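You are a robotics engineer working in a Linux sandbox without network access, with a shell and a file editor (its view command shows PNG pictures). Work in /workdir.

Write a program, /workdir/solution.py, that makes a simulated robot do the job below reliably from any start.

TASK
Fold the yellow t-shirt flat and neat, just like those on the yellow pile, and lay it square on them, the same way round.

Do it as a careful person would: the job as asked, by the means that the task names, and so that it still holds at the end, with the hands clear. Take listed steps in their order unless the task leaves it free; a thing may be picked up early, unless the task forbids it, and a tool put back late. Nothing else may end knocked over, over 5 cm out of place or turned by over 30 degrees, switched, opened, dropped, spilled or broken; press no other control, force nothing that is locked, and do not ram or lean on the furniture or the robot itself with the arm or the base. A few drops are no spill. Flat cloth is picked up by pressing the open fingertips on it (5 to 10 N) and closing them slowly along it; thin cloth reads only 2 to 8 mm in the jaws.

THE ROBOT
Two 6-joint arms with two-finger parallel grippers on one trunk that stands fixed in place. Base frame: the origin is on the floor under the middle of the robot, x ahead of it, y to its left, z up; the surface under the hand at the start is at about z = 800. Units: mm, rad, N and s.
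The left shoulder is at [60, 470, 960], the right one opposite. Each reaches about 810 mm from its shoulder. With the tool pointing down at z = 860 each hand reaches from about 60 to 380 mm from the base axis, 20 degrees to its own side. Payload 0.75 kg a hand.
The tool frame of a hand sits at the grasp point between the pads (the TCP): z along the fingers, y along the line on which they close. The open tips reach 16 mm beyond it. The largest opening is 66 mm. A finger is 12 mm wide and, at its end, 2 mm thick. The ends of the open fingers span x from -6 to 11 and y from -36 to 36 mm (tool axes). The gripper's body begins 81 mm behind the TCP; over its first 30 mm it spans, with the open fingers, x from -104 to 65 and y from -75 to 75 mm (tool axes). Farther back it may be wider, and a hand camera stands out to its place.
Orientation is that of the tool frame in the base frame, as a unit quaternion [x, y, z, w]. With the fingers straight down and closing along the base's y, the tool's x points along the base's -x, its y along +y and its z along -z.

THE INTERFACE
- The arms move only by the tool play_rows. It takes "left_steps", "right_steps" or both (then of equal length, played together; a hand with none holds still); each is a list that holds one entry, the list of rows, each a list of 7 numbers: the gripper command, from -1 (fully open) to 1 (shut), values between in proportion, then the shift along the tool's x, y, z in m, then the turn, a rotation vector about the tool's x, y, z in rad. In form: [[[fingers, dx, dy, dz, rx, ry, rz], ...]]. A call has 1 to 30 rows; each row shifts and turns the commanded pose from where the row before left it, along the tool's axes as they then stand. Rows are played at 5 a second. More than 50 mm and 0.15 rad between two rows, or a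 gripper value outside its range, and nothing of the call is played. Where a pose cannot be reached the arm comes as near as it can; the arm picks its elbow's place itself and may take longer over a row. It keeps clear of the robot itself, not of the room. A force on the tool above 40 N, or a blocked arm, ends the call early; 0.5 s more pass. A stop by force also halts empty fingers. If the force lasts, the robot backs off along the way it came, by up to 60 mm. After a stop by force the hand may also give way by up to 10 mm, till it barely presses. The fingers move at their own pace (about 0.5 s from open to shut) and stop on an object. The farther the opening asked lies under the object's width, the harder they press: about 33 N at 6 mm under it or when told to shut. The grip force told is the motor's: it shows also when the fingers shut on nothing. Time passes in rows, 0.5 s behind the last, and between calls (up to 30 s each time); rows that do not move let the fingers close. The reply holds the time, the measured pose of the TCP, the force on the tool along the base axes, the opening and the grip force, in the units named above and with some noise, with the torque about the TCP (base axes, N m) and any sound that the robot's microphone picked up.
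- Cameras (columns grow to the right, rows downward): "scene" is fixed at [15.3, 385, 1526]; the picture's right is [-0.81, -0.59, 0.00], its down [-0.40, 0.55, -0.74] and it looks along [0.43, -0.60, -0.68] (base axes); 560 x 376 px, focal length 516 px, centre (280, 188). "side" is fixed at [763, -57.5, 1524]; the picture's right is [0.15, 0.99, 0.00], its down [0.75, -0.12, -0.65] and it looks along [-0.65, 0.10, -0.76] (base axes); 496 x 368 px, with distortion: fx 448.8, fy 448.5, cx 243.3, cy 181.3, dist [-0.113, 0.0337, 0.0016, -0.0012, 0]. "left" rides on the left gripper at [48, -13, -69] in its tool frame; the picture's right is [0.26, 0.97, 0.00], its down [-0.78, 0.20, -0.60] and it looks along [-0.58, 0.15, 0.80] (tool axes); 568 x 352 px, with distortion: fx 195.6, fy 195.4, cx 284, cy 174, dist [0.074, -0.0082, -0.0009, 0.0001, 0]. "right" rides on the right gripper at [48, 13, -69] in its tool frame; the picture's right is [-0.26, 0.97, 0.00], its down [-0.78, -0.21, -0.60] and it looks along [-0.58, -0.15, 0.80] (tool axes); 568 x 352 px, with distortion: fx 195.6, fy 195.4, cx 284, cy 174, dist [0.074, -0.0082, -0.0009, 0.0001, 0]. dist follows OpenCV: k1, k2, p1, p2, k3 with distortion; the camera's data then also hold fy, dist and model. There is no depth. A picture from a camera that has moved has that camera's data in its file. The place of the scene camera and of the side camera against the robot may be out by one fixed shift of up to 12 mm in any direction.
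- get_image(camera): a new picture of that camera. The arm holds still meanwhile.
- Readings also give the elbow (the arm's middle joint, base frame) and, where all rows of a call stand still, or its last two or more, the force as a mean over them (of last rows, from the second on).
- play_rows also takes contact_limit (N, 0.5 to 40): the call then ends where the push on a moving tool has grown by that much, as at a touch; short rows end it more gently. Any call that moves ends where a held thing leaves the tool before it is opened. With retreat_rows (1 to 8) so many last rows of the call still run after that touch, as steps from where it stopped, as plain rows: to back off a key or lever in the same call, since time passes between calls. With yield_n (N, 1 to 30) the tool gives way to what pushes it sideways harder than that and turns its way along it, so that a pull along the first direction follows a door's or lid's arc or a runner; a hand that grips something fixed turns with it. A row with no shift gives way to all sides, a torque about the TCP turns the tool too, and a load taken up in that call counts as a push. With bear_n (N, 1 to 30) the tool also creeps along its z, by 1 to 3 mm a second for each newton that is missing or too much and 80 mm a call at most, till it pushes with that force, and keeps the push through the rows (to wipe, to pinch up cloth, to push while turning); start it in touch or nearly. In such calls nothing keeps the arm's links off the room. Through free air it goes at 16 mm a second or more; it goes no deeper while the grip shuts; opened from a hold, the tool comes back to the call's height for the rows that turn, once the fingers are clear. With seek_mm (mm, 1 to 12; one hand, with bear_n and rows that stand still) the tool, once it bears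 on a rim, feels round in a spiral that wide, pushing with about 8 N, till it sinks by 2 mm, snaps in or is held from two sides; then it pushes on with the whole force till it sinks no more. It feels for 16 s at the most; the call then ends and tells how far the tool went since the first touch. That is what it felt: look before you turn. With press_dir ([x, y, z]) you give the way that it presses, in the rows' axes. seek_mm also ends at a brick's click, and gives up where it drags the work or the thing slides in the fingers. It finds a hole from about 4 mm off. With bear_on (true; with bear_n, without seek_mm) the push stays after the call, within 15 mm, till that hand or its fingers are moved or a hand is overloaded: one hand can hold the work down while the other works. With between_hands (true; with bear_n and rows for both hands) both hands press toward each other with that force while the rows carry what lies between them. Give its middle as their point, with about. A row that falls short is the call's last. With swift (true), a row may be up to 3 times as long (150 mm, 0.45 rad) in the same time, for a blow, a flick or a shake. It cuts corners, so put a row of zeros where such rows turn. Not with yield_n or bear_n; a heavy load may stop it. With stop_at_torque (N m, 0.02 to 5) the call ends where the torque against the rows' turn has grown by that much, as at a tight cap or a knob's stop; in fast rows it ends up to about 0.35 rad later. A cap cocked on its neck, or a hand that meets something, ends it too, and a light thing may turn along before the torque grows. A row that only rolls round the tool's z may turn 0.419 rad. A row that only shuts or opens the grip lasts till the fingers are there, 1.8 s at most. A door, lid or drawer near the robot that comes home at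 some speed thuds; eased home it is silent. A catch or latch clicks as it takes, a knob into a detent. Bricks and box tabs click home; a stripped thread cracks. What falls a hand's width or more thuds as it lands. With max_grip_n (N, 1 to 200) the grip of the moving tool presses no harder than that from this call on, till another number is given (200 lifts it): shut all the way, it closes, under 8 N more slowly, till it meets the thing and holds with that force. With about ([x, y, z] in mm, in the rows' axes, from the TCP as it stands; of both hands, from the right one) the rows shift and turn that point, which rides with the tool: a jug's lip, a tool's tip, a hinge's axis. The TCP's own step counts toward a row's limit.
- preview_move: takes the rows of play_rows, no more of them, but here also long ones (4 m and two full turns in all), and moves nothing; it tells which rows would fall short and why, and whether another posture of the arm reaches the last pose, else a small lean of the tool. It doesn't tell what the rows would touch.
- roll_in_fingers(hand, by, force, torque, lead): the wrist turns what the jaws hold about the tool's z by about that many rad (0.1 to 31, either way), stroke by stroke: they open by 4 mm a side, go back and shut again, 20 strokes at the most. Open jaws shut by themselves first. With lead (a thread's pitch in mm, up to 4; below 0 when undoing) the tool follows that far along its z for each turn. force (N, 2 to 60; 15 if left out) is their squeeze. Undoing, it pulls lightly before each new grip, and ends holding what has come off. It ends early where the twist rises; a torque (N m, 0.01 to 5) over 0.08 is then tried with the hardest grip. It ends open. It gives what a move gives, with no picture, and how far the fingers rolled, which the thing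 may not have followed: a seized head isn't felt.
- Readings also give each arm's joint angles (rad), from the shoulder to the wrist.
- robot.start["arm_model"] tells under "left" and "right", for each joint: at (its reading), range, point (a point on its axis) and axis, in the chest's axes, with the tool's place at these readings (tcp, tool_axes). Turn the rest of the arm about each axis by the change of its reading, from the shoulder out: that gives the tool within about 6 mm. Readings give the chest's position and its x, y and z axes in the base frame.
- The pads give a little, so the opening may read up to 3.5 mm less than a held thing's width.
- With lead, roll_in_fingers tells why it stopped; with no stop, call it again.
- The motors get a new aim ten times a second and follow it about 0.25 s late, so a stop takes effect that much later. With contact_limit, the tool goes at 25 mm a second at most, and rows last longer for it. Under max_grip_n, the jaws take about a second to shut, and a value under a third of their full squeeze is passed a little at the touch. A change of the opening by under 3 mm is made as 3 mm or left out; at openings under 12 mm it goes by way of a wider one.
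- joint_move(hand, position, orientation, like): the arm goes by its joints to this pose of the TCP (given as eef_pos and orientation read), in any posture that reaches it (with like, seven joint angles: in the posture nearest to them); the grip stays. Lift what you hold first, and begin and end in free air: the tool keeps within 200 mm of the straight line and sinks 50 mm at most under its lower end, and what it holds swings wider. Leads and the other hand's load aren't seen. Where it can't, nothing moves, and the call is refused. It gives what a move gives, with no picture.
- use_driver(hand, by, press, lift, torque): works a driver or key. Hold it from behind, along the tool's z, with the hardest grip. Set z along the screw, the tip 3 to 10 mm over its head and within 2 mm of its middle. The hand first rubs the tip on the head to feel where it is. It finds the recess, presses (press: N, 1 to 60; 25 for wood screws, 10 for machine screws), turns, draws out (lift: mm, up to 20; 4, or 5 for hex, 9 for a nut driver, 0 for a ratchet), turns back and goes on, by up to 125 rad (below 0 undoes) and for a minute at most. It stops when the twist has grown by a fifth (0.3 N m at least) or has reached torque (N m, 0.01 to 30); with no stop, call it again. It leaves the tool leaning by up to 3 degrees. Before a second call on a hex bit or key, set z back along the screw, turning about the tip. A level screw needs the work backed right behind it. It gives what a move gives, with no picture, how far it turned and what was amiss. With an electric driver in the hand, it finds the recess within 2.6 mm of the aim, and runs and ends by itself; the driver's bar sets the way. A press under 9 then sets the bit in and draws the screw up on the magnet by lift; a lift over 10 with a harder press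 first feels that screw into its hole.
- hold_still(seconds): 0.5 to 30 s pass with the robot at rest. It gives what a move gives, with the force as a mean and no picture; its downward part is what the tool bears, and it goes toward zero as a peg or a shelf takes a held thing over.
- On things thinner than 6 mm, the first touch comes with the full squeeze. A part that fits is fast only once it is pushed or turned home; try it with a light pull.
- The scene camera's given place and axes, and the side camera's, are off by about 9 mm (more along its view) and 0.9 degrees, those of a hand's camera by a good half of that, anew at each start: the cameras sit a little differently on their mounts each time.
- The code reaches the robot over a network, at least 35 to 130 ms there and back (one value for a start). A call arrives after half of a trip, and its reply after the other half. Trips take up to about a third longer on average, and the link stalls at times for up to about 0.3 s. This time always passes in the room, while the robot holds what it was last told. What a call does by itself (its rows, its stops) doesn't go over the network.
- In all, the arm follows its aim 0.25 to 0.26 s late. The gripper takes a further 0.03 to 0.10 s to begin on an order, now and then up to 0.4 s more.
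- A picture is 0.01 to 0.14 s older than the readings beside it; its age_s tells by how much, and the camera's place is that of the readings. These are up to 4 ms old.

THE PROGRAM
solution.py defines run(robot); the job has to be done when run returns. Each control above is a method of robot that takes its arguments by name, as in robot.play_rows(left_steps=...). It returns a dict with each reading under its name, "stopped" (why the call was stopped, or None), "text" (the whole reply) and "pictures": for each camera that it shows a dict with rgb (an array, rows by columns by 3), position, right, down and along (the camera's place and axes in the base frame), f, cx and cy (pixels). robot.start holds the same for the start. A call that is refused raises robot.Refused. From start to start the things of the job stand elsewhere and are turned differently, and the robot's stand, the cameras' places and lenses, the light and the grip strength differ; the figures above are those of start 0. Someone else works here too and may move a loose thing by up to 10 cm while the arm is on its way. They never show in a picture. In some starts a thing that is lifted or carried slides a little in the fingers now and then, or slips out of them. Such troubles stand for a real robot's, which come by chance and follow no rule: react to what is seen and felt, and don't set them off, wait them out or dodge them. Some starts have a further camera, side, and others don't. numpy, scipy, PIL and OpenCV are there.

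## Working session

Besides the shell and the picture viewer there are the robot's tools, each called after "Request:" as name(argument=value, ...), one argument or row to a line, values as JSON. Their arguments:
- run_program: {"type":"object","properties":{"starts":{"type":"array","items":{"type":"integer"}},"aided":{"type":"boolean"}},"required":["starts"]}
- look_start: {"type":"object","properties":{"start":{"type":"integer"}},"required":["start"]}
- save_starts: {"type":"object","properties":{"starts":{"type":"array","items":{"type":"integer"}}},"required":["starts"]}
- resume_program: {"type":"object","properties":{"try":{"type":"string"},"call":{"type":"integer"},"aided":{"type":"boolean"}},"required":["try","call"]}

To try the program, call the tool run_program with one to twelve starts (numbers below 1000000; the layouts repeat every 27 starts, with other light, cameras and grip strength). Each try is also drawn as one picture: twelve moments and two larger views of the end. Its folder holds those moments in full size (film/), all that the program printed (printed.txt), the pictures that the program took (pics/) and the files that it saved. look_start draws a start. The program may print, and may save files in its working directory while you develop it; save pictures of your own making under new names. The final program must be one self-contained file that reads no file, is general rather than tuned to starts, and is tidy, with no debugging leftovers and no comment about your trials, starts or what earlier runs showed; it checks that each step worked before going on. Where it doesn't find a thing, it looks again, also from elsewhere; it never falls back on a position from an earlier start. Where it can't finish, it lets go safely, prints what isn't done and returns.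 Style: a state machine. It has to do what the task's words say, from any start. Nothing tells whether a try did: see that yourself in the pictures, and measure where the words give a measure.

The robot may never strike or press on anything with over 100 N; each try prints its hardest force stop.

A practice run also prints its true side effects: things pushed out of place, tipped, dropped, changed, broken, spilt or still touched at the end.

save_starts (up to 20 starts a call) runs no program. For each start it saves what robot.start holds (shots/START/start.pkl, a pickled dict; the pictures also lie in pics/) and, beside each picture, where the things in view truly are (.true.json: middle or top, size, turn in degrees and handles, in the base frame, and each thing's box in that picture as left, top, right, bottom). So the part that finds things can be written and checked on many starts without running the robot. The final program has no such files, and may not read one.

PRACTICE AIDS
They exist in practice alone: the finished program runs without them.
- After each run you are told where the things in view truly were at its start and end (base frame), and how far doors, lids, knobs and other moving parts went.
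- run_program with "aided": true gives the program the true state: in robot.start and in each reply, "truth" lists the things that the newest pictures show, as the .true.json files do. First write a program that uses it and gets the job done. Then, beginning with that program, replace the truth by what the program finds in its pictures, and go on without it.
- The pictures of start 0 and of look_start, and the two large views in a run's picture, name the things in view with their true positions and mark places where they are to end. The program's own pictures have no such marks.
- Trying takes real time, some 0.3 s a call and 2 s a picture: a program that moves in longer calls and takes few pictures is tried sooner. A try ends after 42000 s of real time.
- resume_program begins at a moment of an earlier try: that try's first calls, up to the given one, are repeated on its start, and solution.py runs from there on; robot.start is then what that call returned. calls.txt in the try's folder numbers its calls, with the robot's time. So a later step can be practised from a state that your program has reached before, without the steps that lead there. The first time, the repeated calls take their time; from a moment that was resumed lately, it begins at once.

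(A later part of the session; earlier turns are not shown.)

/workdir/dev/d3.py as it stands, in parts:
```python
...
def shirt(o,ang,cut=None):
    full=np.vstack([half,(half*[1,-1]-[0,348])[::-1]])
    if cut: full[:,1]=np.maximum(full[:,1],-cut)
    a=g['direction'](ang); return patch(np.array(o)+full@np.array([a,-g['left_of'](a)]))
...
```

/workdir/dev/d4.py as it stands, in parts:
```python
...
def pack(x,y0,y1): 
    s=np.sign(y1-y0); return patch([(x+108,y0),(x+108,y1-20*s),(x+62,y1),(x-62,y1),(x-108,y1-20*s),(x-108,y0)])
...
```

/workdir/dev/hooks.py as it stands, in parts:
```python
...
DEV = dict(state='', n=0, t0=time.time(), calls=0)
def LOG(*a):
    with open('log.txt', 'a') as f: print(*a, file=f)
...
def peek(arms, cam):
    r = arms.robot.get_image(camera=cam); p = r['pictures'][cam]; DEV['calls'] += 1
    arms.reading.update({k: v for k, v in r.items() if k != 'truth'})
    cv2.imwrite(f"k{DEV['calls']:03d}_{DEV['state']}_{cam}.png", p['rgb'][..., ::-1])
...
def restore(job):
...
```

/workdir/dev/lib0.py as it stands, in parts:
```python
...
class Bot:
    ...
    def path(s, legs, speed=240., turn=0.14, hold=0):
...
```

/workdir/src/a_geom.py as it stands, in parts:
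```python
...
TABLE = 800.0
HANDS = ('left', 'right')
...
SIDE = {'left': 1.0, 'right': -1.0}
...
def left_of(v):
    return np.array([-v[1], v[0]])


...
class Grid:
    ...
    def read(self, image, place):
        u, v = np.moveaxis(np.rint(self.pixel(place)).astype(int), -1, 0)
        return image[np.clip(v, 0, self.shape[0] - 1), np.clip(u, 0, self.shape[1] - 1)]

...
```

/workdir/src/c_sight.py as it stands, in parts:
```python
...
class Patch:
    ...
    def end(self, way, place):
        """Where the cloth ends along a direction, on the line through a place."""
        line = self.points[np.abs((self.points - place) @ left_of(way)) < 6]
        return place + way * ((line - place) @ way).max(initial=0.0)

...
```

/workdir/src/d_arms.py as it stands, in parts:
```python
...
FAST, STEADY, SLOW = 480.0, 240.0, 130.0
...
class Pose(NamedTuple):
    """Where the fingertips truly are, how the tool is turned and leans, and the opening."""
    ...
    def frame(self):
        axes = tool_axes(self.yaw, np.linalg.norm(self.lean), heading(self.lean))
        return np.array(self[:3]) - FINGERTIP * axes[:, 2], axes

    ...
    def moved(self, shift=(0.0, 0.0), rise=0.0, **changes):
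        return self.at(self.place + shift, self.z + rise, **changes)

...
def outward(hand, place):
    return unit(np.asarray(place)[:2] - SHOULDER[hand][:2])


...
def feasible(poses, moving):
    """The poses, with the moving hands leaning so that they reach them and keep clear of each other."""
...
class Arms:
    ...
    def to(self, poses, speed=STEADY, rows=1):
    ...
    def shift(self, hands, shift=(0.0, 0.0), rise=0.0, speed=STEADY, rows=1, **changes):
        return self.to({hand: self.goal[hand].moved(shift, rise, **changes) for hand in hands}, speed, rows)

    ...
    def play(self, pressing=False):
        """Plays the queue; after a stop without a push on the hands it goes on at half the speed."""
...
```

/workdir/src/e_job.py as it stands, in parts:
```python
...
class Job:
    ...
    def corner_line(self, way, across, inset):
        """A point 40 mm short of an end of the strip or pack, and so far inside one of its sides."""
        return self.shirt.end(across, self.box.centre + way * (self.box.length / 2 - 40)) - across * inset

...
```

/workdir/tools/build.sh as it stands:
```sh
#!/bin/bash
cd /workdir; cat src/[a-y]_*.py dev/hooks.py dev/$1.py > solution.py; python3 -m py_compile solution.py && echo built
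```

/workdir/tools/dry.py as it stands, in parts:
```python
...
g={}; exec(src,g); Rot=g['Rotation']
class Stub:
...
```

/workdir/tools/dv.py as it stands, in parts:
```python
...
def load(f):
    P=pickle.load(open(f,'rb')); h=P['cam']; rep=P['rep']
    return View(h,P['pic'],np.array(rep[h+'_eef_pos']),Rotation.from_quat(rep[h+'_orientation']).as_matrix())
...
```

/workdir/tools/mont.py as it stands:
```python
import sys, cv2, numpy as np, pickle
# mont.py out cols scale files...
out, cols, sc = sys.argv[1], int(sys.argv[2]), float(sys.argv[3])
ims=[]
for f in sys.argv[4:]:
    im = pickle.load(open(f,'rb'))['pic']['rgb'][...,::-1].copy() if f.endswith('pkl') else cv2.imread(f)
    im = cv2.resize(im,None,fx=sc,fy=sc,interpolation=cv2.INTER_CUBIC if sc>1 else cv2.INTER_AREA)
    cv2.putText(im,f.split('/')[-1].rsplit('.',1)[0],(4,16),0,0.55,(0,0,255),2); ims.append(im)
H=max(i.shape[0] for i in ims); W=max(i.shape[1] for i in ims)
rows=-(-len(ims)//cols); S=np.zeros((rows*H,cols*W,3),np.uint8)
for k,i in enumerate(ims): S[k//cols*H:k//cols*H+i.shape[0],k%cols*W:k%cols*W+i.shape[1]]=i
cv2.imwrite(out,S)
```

View /workdir/runs/018_start9/film.png

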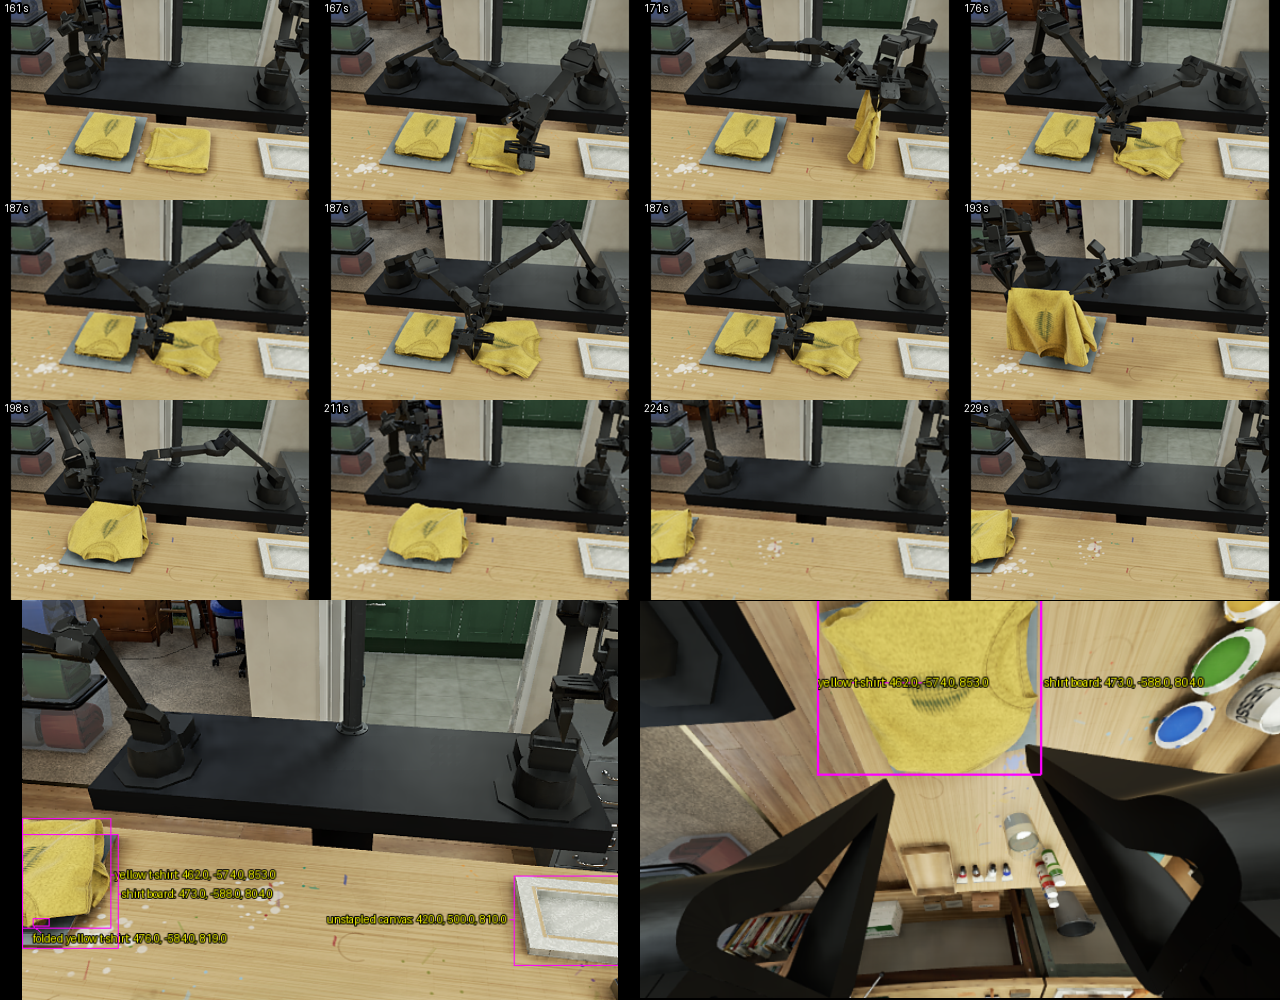

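```bash
cd /workdir; export OMP_NUM_THREADS=1; grep -v "^      . \[[0-9]*, -\?[0-9]*, 1[01][0-9][0-9].*open=66" runs/018_start9/log.txt | cut -c1-150 | head -70; ls runs/018_start9/k*; python3 tools/seq.py 018 9 check_face,inspect 1.0 "(220,620,-400,300)"
```

```text
restored /workdir/runs/017_start9/s122_stack.pk 0.49999999999994316
== turn_over call 122 t 161.2
   truth [[378, -21, 804], [492, -44, 809], [396, 58, 807], [475, 52, 814]] neck [400.0, -41.0, 802.0] open 0.28
  #123 rows=10 t=164.4 dt=3.2 wall=9
      l [510, 187, 849, -2, 0, 0] err=[-0.9 -1.8  0. ] F=[ 0.5 -0.8  1.1] open=48.1
      r [326, 195, 856, 48, 28, 31] err=[-0.7 -1.   1.6] F=[-0.4  0.5  1.1] open=47.1   
  #124 rows=10 t=167.1 dt=2.7 wall=75
      l [506, 170, 796, -2, 0, 0] err=[ 3.1 -0.9 12.9] F=[-3.5  5.  12.5] open=3.6
      r [339, 180, 803, 48, 28, 31] err=[-3.6  9.8  9.8] F=[-0.9  4.4  9.6] open=3.6   
   spots {'left': array([506.5, 163.1]), 'right': array([338.4, 173.2])}
  #127 rows=14 t=170.7 dt=3.6 wall=180
      l [482, 251, 1059, 2, 0, 0] err=[-3.  -2.6 -2.3] F=[ 5.  -3.8  2.6] open=3.1
      r [310, 251, 1059, 52, 21, 60] err=[-0.7 -3.1 -1.6] F=[-2.3 -6.7 -0.4] open=2.6   
  #130 rows=18 t=175.3 dt=4.6 wall=286
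      l [482, 3, 826, 2, 11, -3] err=[-2.7 -2.5  7.8] F=[-5.5  6.4 -0.5] open=3.1
      r [310, 3, 826, 52, 8, 25] err=[ 1.1 -1.  -0.7] F=[ 2.   2.7 -0.7] open=2.6   
  #133 rows=5 t=177.2 dt=1.9 wall=326
      l [482, -27, 914, 2, 15, -14] err=[-4.2 -1.7  2.5] F=[-0.8 -0.5 -1.2] open=29.9
      r [310, -27, 914, 52, 12, 25] err=[-0.6 -0.2 -3.5] F=[-0.1  0.4 -1.3] open=29.4   
== check_face call 133 t 177.2
   truth [[264, 188, 779], [522, 133, 801], [431, 162, 805], [374, 198, 801]] neck [399.0, 236.0, 802.0] open 0.39
  #134 rows=5 t=178.9 dt=1.7 wall=331
      l [258, 135, 1165, 0, 2, -3] err=[-5.2  1.8 -0.1] F=[ 0.2  0.4 -2.4] open=65.5
      r [258, -135, 1165, 0, 2, 3] err=[-1.3 -0.7  0.8] F=[-1.6 -2.5 -3.5] open=65.8   
  #137 rows=7 t=181.3 dt=2.4 wall=338
      l [378, 200, 1115, -90, 4, -3] err=[-2.7  1.3  2.6] F=[-0.9  0.5  0.6] open=65.5
      r [378, -200, 1115, 90, 4, 3] err=[ 1.7  1.7 -1.5] F=[ 0.3 -0.5  2.3] open=65.8   
== stack call 139 t 181.3
   truth [[263, 188, 779], [522, 133, 801], [431, 162, 805], [374, 198, 801]] neck [399.0, 236.0, 802.0] open 0.39
  #140 rows=7 t=183.9 dt=2.6 wall=346
      l [309, -20, 853, -5, 24, -2] err=[-3.2 -1.  -0.1] F=[-0.4  1.3  0.5] open=47.6
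      r [486, -30, 851, -5, 12, -1] err=[-1.9 -2.1 -3. ] F=[-5.2 -4.1  0. ] open=47.6   
  #141 rows=10 t=186.5 dt=2.6 wall=403
      l [309, 2, 800, -5, 24, -2] err=[ -0.9 -12.4  10.3] F=[ 2.  -7.7 11.9] open=4.4
      r [485, -14, 798, -5, 13, 0] err=[ 5.8  0.3 10.4] F=[-4.8 -6.4  7.3] open=2.3   
   spots {'left': array([300.6,   5. ]), 'right': array([477.3,  -5.5])}
  #144 rows=28 t=193.0 dt=6.5 wall=510
      l [552, -127, 1142, -91, 52, -63] err=[-1.8  0.4  0.5] F=[-4.8  6.8 -1.8] open=3.4
      r [552, -308, 1142, -91, 17, 6] err=[-0.4  1.3 -1.4] F=[-5.2 -2.1 -4.5] open=2.1   
  #147 rows=1 t=194.1 dt=1.1 wall=525
      l [552, -127, 1142, -91, 52, -63] err=[-1.6  0.4  0.8] F=[-5.2  5.5 -2.4] open=3.4
      r [552, -308, 1142, -91, 17, 6] err=[-0.3  1.2 -1.4] F=[-4.  -1.6 -3.5] open=2.1   
  #148 rows=19 t=198.2 dt=4.1 wall=602
      l [272, -127, 879, -91, 27, -10] err=[10.8 -0.6 17.2] F=[-0.2 -1.6  1.8] open=3.1
      r [272, -308, 879, -91, 36, 9] err=[16.3  1.1 16.6] F=[ 1.3  3.4 -0.4] open=2.1   
  #151 rows=5 t=200.0 dt=1.8 wall=646
      l [242, -127, 967, -91, 27, -10] err=[11.7  0.2 14. ] F=[-1.5  8.  -2.1] open=30.2
      r [242, -308, 967, -91, 47, 18] err=[18.9  0.1 -7.1] F=[ 0.5 -0.1 -1.7] open=30.2   
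== inspect call 151 t 200.0
   truth [[464, -71, 802], [420, -320, 831], [470, -288, 852], [478, -152, 851]] neck [535.0, -195.0, 840.0] open 0.4
  #152 rows=15 t=204.0 dt=4.0 wall=655
      r [290, -217, 1150, 0, 0, 0] err=[ 38.6   8.1 -13.3] F=[-3.8 -2.2 -3.3] open=65.5   
  #154 rows=7 t=206.1 dt=2.1 wall=662
      r [410, -292, 1150, 90, 0, 0] err=[ 37.4   5.9 -19.3] F=[-5.  -2.3 -4. ] open=65.5   
  #156 rows=12 t=208.2 dt=2.1 wall=668
      r [410, -182, 1150, -80, 3, 3] err=[ 38.9 -49.5 -24.5] F=[0.2 0.4 0.2] open=65.5   a move fell short
  #157 rows=13 t=211.5 dt=3.3 wall=675
      r [410, -182, 1150, -80, 3, 3] err=[-2.4  0.2 -0.2] F=[-2.2 -1.2 -1.5] open=65.5   
   board [ 402. -215.] -1.5000000000000002 0.4439222514629364 [403.0, -218.0, 804.0] -91.0
== put_back call 158 t 211.5
   truth [[464, -71, 802], [420, -320, 831], [470, -288, 852], [478, -152, 851]] neck [535.0, -195.0, 840.0] open 0.4
  #159 rows=28 t=219.0 dt=7.5 wall=746
      r [415, -330, 803, 96, 0, 0] err=[-4.6  4.2  2.1] F=[ 1.5  4.3 -0.7] open=65.5   
  #160 rows=9 t=221.5 dt=2.5 wall=786
      r [427, -432, 930, 100, 0, 0] err=[-3.9 -0.2 -1.4] F=[-0.1 -0.1 -0.4] open=65.5   
  #161 rows=8 t=223.7 dt=2.2 wall=790
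      r [370, -588, 1150, 0, 0, 0] err=[-3.5  1.1 -0.9] F=[-2.5  1.3 -2.6] open=65.5   
  #163 rows=7 t=225.9 dt=2.2 wall=796
      r [490, -663, 1150, 90, 7, -3] err=[-0.  -2.2 -0. ] F=[-4.5  1.3 -3.3] open=65.5   
  #165 rows=12 t=229.0 dt=3.1 wall=802
runs/018_start9/k125_turn_over_side.png
runs/018_start9/k126_turn_over_scene.png
runs/018_start9/k128_turn_over_side.png
runs/018_start9/k129_turn_over_scene.png
runs/018_start9/k131_turn_over_side.png
runs/018_start9/k132_turn_over_scene.png
runs/018_start9/k142_stack_side.png
runs/018_start9/k143_stack_scene.png
runs/018_start9/k145_stack_side.png
runs/018_start9/k146_stack_scene.png
runs/018_start9/k149_stack_side.png
runs/018_start9/k150_stack_scene.png
```

```bash
cd /workdir; export OMP_NUM_THREADS=1; R=runs/018_start9; python3 tools/mont.py view/b.png 3 1.1 $R/k125*side.png $R/k128*side.png $R/k131*side.png $R/k126*.png $R/k129*.png $R/k132*.png $R/k145*.png $R/k146*.png $R/k150*.png
```

```text
(no output)
```

View /workdir/view/b.png

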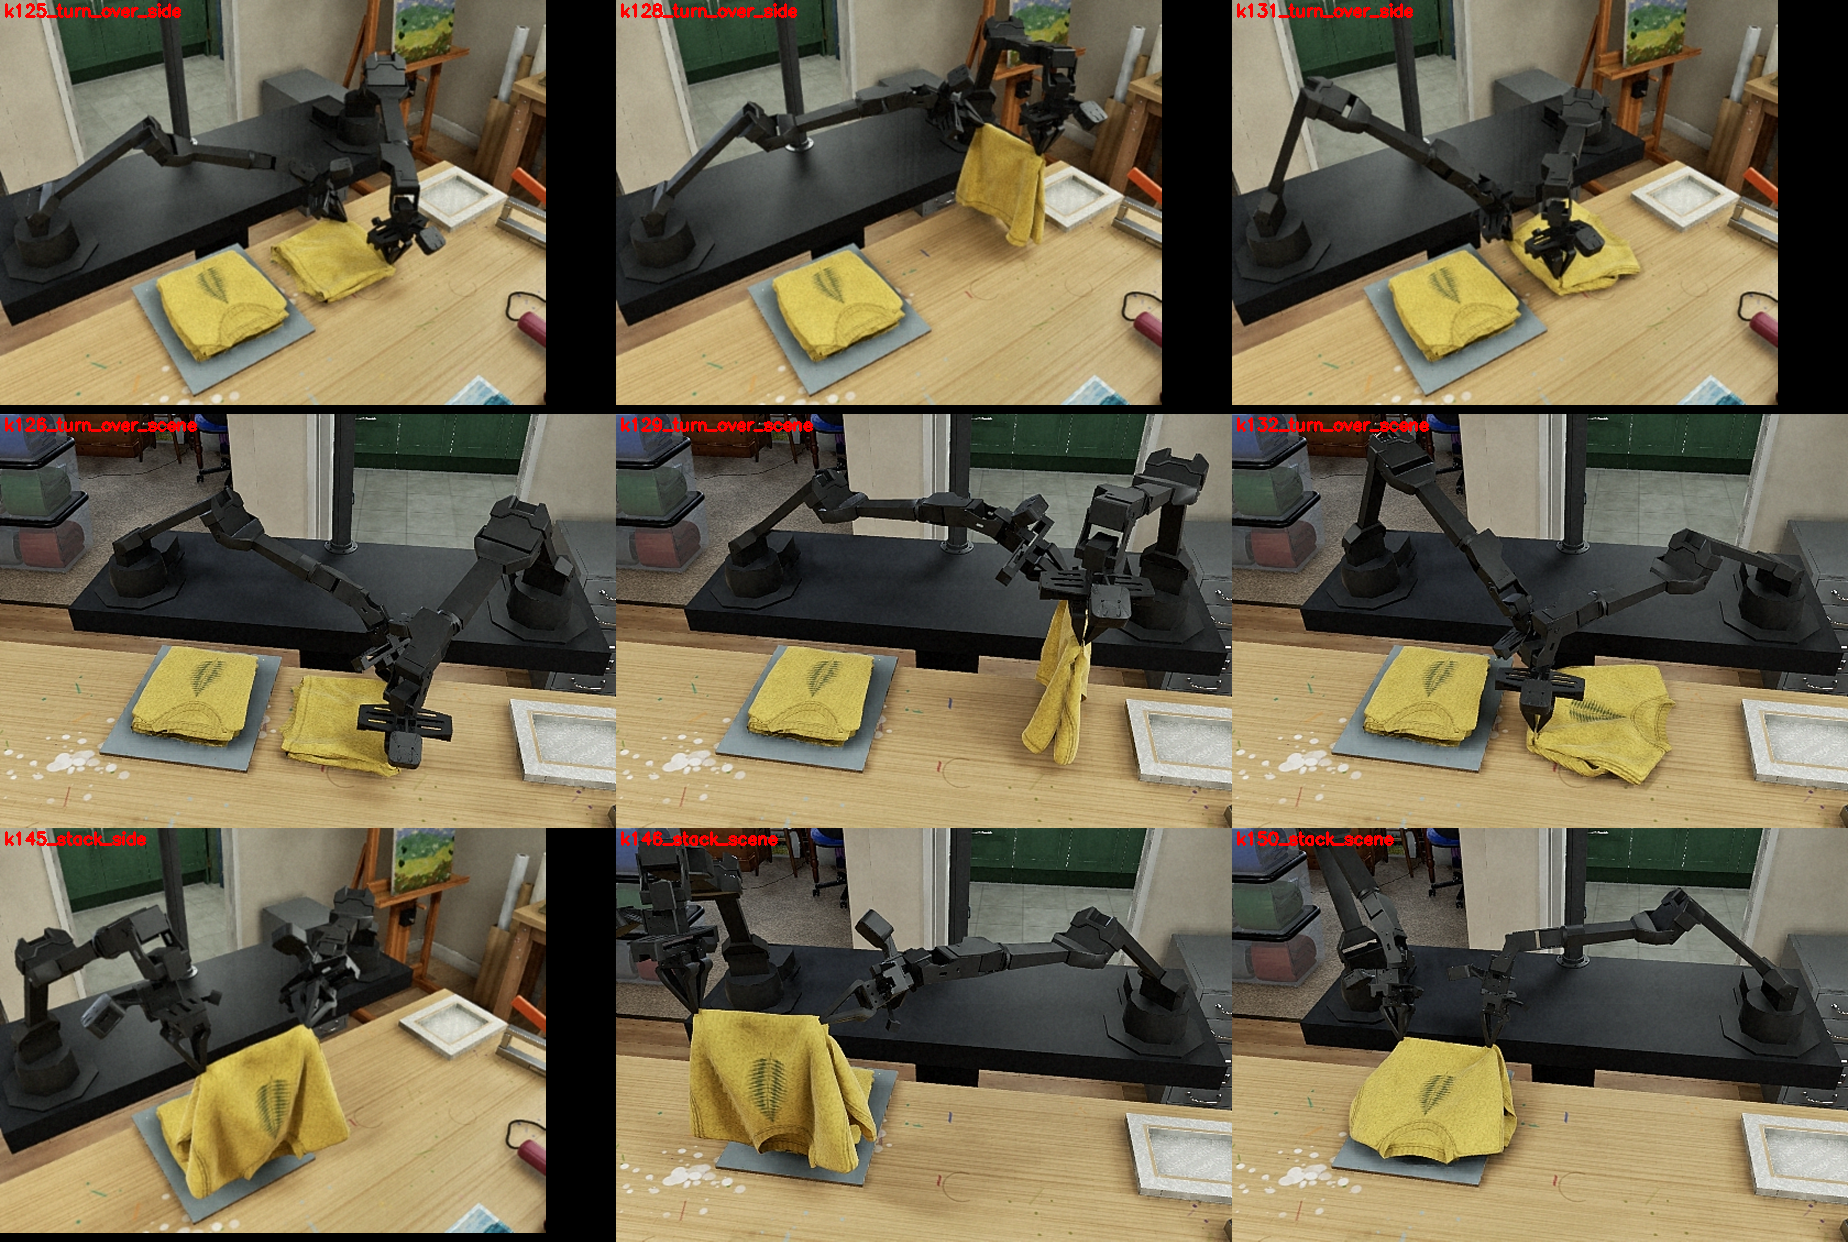

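View /workdir/view/a.png

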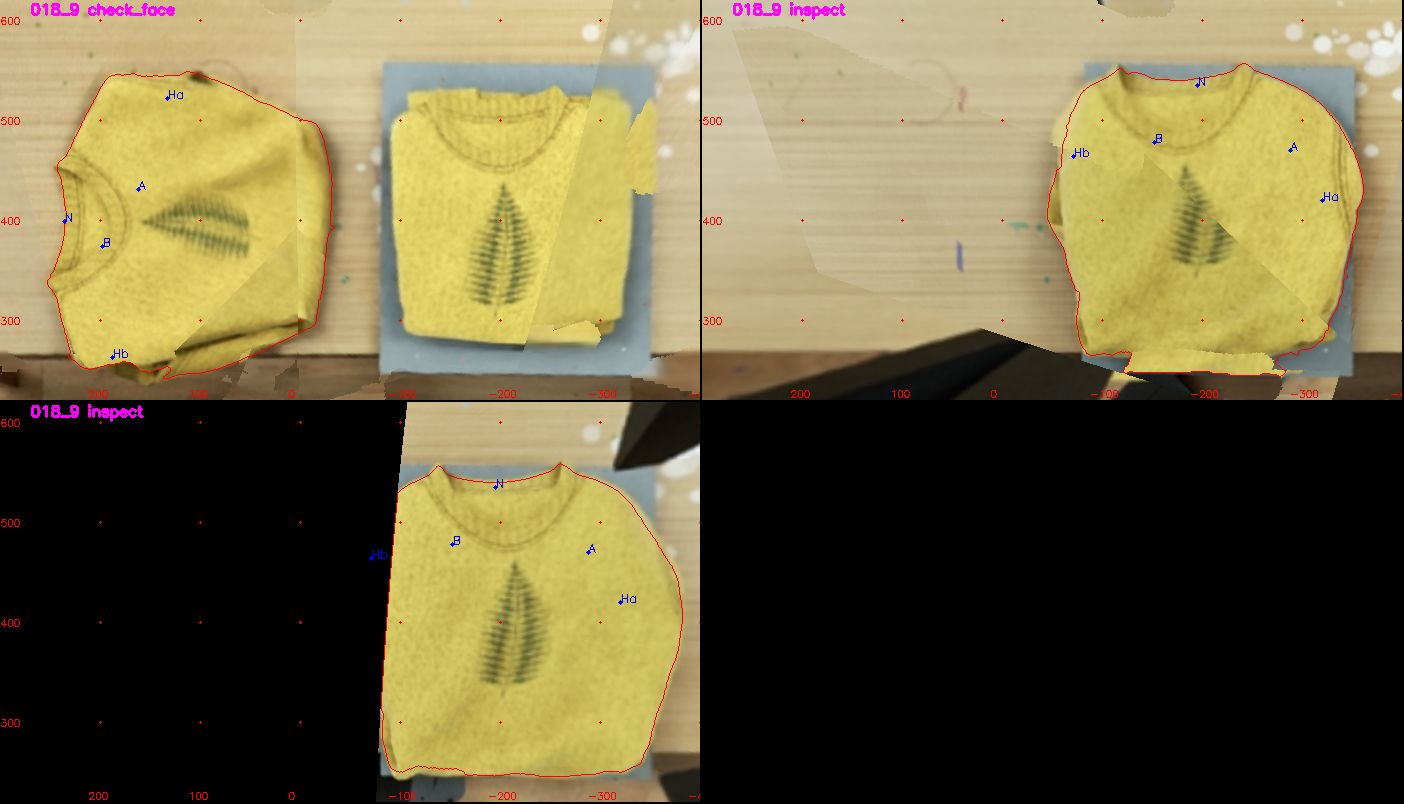

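```bash
cd /workdir; export OMP_NUM_THREADS=1
cat > dev/r6.py <<'E'
def tips(spot, way, yaw, lean, span, tilt, z):
    pose = Pose(*spot, z, yaw, *(lean - way * tilt), span)
    edge, jaw, _ = pose.frame[1].T
    corner = edge * (2.5 - 8.5 * np.clip(edge[2] / 0.15, -1, 1))
    half = jaw * np.sign(jaw[:2] @ way) * span / 2
    return pose.moved(half[:2] - corner[:2], -corner[2] - half[2])
def run(robot):
    job = Job(robot); restore(job); arms = job.arms; DEV['state'] = 'x'; pack = job.box
    a = pack.along
    def spot(hand, inset, back):
        side = -left_of(a) * SIDE[hand]
        return job.shirt.end(a, job.corner_line(a, side, inset)) - a * back
    exec(open('/workdir/dev/exp.py').read(), globals(), L := dict(locals())); plan = L['plan']
    def pose(hand, i, rise=0.0):
        s, way, yaw, lean, steps = plan[hand]; span, tilt, inward, press = steps[i]
        p = tips(s - way * inward, way, yaw, np.array(lean, float), span, tilt, TABLE)
        return p.moved(rise=rise) if rise else p.moved(-outward(hand, p.place) * 0.4 * press, -press)
    def snap(*more):
        for c in HANDS + more: peek(arms, c)
    LOG({h: plan[h][0] for h in HANDS})
    arms.to({h: pose(h, 0, 85) for h in HANDS}, FAST).to({h: pose(h, 0, 45) for h in HANDS}).play()
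    arms.to({h: pose(h, 0) for h in HANDS}, SLOW).play(pressing=True); snap()
    for i in range(1, len(plan['left'][4])):
        arms.to({h: pose(h, i) for h in HANDS}, rows=2).play(pressing=True); snap()
    arms.shift(HANDS, rise=60.0).play(); snap('scene')
    arms.shift(HANDS, -a * 40, rise=130.0).play(); snap('scene', 'side')
E
cat > dev/exp.py <<'E'
steps = [(46, 10, 0, 8), (32, 15, 2, 8), (18, 22, 5, 8), (0, 24, 7, 8)]
plan = {'left': (spot('left', 27, 38), left_of(a) * -1, -90 - 2, (0, 0), steps),
        'right': (spot('right', 24, 31), a, -2, (22, 0), steps)}
E
tools/build.sh r6; cat > /tmp/d5.py <<'E'
import glob
D=pickle.load(open('/workdir/runs/016_start9/s122_stack.pk','rb'))
S=Stub(); S.start=dict(S.start); S.start['time_s']=D['key'][0]; S.start['left_eef_pos']=D['key'][1]; S.start['right_eef_pos']=D['key'][2]; S.cur.update(S.start)
for h in ('left','right'): S.cur[h+'_eef_pos']=D['aim'][h][0]; S.cur[h+'_orientation']=Rot.from_matrix(D['aim'][h][1]).as_quat()
g['peek']=lambda *a:None; g['Sight']=_S
g['run'](S)
E
python3 tools/dry.py /tmp/d5.py; cut -c1-70 /tmp/dry/log.txt
```

```text
built
restored /workdir/runs/016_start9/s122_stack.pk 0.0
restored /workdir/runs/016_start9/s122_stack.pk 0.0
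{'left': array([335.1, -12. ]), 'right': array([506.2,  -9.2])}
  #123 rows=7 t=163.1 dt=2.0 wall=0
      l [312, -14, 849, -92, 10, 0] err=[-1.  -0.3 -3. ] F=[ 0. -7.  0
      r [516, -33, 853, -2, 22, 10] err=[-1.   0.9 -2.8] F=[0. 7. 0.] 
  #124 rows=3 t=164.3 dt=1.2 wall=0
      l [311, -11, 796, -92, 10, 0] err=[-1.2  0.  -2.9] F=[ 0. -7.  0
      r [514, -35, 800, -2, 22, 10] err=[-1.3  0.6 -2.8] F=[0. 7. 0.] 
  #125 rows=2 t=165.3 dt=1.0 wall=0
      l [320, -11, 796, -92, 15, 0] err=[-1.3  0.  -3. ] F=[ 0. -7.  0
      r [514, -26, 800, -2, 22, 15] err=[-1.3  0.5 -2.8] F=[0. 7. 0.] 
  #126 rows=2 t=166.3 dt=1.0 wall=0
      l [330, -11, 795, -92, 22, -1] err=[-1.5  0.  -3.1] F=[ 0. -7.  
      r [515, -16, 799, -2, 23, 22] err=[-1.3  0.3 -2.8] F=[0. 7. 0.] 
  #127 rows=2 t=167.3 dt=1.0 wall=0
      l [340, -12, 792, -92, 24, -1] err=[-1.6 -0.  -3.1] F=[ 0. -7.  
      r [514, -6, 796, -2, 23, 24] err=[-1.3  0.2 -2.8] F=[0. 7. 0.] o
  #128 rows=2 t=168.3 dt=1.0 wall=0
      l [340, -12, 852, -92, 24, -1] err=[ 1.2 -5.9 22.9] F=[ 0. -7.  
      r [514, -6, 856, -2, 23, 24] err=[ 3.   4.7 28.2] F=[0. 7. 0.] o
  #129 rows=3 t=169.5 dt=1.2 wall=0
      l [342, 28, 982, -92, 24, -1] err=[ 1.  -0.1 19.8] F=[ 0. -7.  0
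      r [515, 34, 986, -2, 23, 24] err=[-0.2  1.6  1.6] F=[0. 7. 0.] o
```

Request:
resume_program(
  try="runs/016_start9",
  call=122,
  aided=true,
)

```text
start 9: the program ran to its end; ended at 173 s after 23 calls; force stops 0; side effects: shirt board was pushed out of place; fern tee is still touched; picture: runs/019_start9/film.png
truly, at the start (base frame, mm): yellow t-shirt middle [521.0, -68.0, 832.0], its own corners (two of the hem, then the upper outer ends) [[493.0, -14.0, 801.0], [546.0, -58.0, 801.0], [525.0, -174.0, 804.0], [489.0, -100.0, 801.0]], the middle of its top edge [490.0, -87.0, 859.0], 18% lying open
truly, at the end (base frame, mm): yellow t-shirt middle [419.0, 55.0, 898.0], its own corners (two of the hem, then the upper outer ends) [[378.0, 19.0, 958.0], [496.0, 20.0, 993.0], [397.0, 63.0, 911.0], [476.0, 52.0, 905.0]], the middle of its top edge [408.0, 0.0, 965.0], 12% lying open; folded yellow t-shirt middle [406.0, -210.0, 840.0], turned -89.0 degrees; folded yellow t-shirt middle [403.0, -218.0, 819.0], turned -92.0 degrees; shirt board middle [403.0, -218.0, 804.0], turned -91.0 degrees; watercolour middle [870.0, 30.0, 800.0], turned 92.0 degrees
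truly, parts that move: staple gun lever turns from 0 (shut) to 22 (open) degrees: -0 at the start, -0 to -0 on the way, -0 at the end; hair dryer switch turns from -12 (shut) to 12 (open) degrees: -12 at the start, -12 to -12 on the way, -12 at the end
restored /workdir/runs/018_start9/s122_turn_over.pk 0.0
```

```bash
cd /workdir; export OMP_NUM_THREADS=1; R=runs/019_start9; cut -c1-130 $R/log.txt; ls $R/k*; cat tools/mont.py; cat > tools/crop.py <<'E'
"""crop.py out cols scale x0,y0,x1,y1 files"""
import sys,cv2,numpy as np,os
out,cols,sc=sys.argv[1],int(sys.argv[2]),float(sys.argv[3]); x0,y0,x1,y1=eval(sys.argv[4]); ims=[]
for f in sys.argv[5:]:
    im=cv2.resize(cv2.imread(f)[y0:y1,x0:x1],None,fx=sc,fy=sc,interpolation=cv2.INTER_CUBIC); cv2.putText(im,f.split('/')[-2][:3]+f.split('start')[1].split('/')[0].rjust(3,'_')+' '+os.path.basename(f)[:-4],(3,14),0,.5,(0,0,255),1); ims.append(im)
ims+=[ims[0]*0]*(-len(ims)%cols); cv2.imwrite(out,np.vstack([np.hstack(ims[i:i+cols]) for i in range(0,len(ims),cols)]))
E
python3 tools/crop.py view/a.png 3 1.7 130,40,440,270 $R/k*left.png $R/k*right.png
```

```text
restored /workdir/runs/018_start9/s122_turn_over.pk 0.0
{'left': array([335.1, -12. ]), 'right': array([506.2,  -9.2])}
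  #123 rows=7 t=163.3 dt=2.1 wall=6
      l [312, -14, 849, -92, 10, 0] err=[-1.8  2.6 -3.2] F=[-1.3  3.   0.3] open=45.8
      r [516, -33, 853, -2, 22, 10] err=[-0.9 -0.5  1.8] F=[-0.1  0.1  1.1] open=46.0   
  #124 rows=3 t=164.5 dt=1.2 wall=19
      l [311, -11, 796, -92, 10, 0] err=[ 0.9 -4.3 10.8] F=[-2.4  2.6 18.6] open=46.0
      r [514, -35, 800, -2, 22, 10] err=[2.9 3.8 9.5] F=[-5.2 -3.8 14.7] open=46.5   
  #127 rows=2 t=165.9 dt=1.4 wall=55
      l [320, -11, 796, -92, 15, 0] err=[-8.5 -4.9 10.7] F=[-10.7   9.8  23.3] open=33.3
      r [514, -26, 800, -2, 22, 15] err=[ 3.7 -0.1  9.4] F=[-3.9 -4.5 12.9] open=32.8   
  #130 rows=2 t=167.4 dt=1.5 wall=93
      l [330, -11, 795, -92, 22, -1] err=[-11.9  -6.7  10.7] F=[-1.   3.7  5.6] open=17.7
      r [515, -16, 799, -2, 23, 22] err=[ 5.3  1.6 10. ] F=[-1.8 -3.   0.6] open=19.2 ['stopped in row 2 (right hand): the held th
  #131 rows=1 t=168.2 dt=0.8 wall=115   
  #134 rows=2 t=169.5 dt=1.3 wall=151
      l [340, -12, 792, -92, 24, -1] err=[-3.8 -8.2 15.7] F=[-3.2  2.4  9.3] open=4.7
      r [514, -6, 796, -2, 23, 24] err=[ 5.  -1.2 16.5] F=[-3.  -5.2  9.3] open=5.2   
  #137 rows=2 t=171.2 dt=1.7 wall=195
      l [340, -12, 852, -92, 24, -1] err=[-1.7 -5.2  4.1] F=[-0.1  0.2 -2.1] open=4.7
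      r [514, -6, 856, -2, 23, 24] err=[1.  2.5 9. ] F=[ 2.3  3.3 -0.8] open=4.4   
  #141 rows=3 t=172.9 dt=1.7 wall=232
      l [342, 28, 982, -92, 24, -1] err=[-1.6  0.2  4.3] F=[-0.3 -0.1 -1.8] open=4.7
      r [515, 34, 986, -2, 23, 24] err=[-0.4  1.4  4.4] F=[-3.9 -5.7 -1.3] open=4.4   
runs/019_start9/k125_x_left.png
runs/019_start9/k126_x_right.png
runs/019_start9/k128_x_left.png
runs/019_start9/k129_x_right.png
runs/019_start9/k132_x_left.png
runs/019_start9/k133_x_right.png
runs/019_start9/k135_x_left.png
runs/019_start9/k136_x_right.png
runs/019_start9/k138_x_left.png
runs/019_start9/k139_x_right.png
runs/019_start9/k140_x_scene.png
runs/019_start9/k142_x_left.png
runs/019_start9/k143_x_right.png
runs/019_start9/k144_x_scene.png
runs/019_start9/k145_x_side.png
import sys, cv2, numpy as np, pickle
# mont.py out cols scale files...
out, cols, sc = sys.argv[1], int(sys.argv[2]), float(sys.argv[3])
ims=[]
for f in sys.argv[4:]:
    im = pickle.load(open(f,'rb'))['pic']['rgb'][...,::-1].copy() if f.endswith('pkl') else cv2.imread(f)
    im = cv2.resize(im,None,fx=sc,fy=sc,interpolation=cv2.INTER_CUBIC if sc>1 else cv2.INTER_AREA)
    cv2.putText(im,f.split('/')[-1].rsplit('.',1)[0],(4,16),0,0.55,(0,0,255),2); ims.append(im)
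H=max(i.shape[0] for i in ims); W=max(i.shape[1] for i in ims)
rows=-(-len(ims)//cols); S=np.zeros((rows*H,cols*W,3),np.uint8)
for k,i in enumerate(ims): S[k//cols*H:k//cols*H+i.shape[0],k%cols*W:k%cols*W+i.shape[1]]=i
cv2.imwrite(out,S)
```

View /workdir/view/a.png

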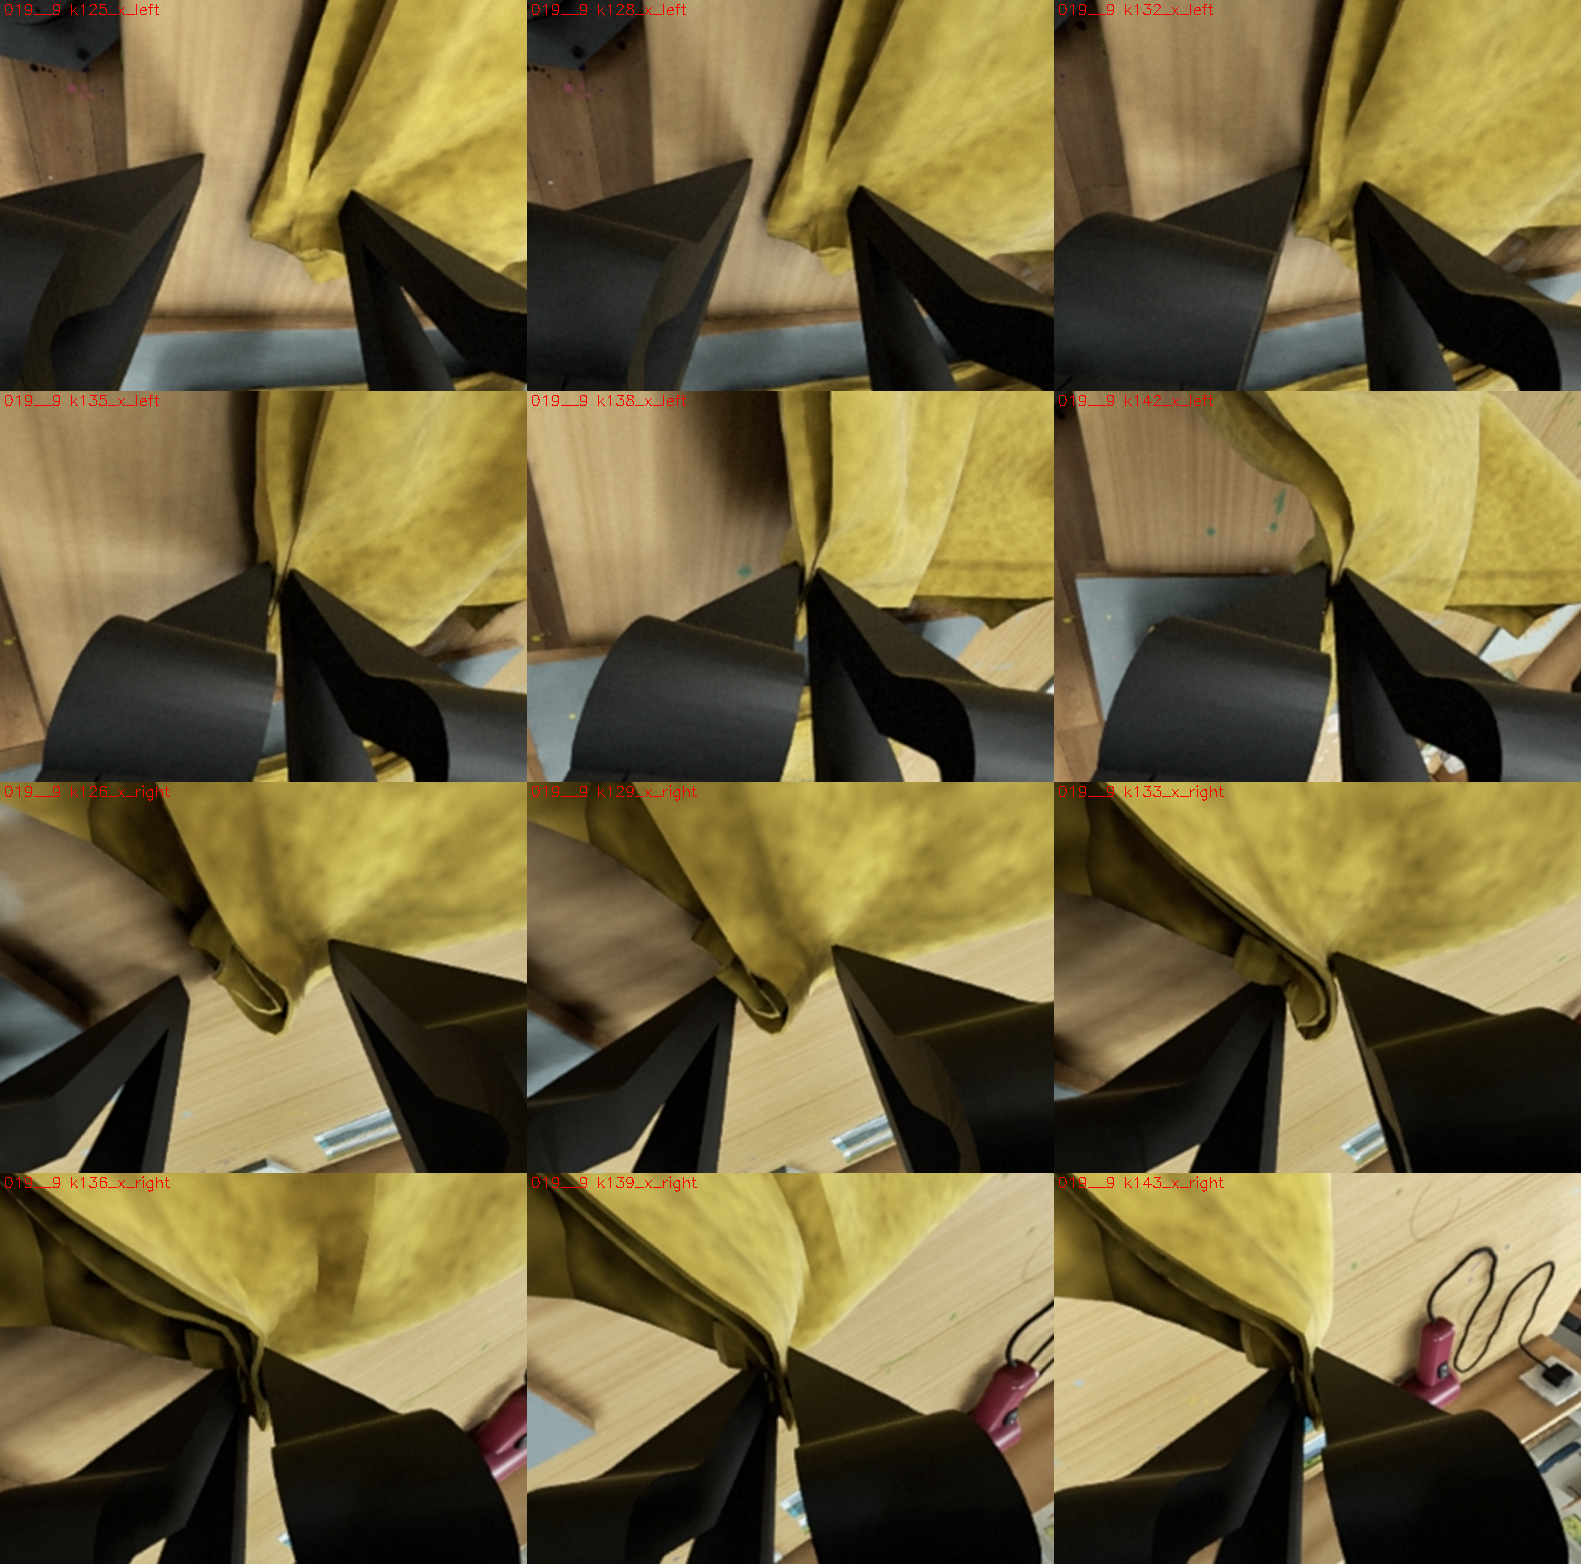

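```bash
cd /workdir; export OMP_NUM_THREADS=1; R=runs/019_start9; python3 tools/mont.py view/b.png 2 1.5 $R/k140*.png $R/k144*.png $R/k145*.png $R/k143*; grep -o "stopped in.*" $R/log.txt | cut -c1-250
```

```text
stopped in row 2 (right hand): the held thing left the tool; the commanded pose is now the measured one']  stopped in row 2 (right hand): the held thing left the tool; the commanded pose is now the measured one
```

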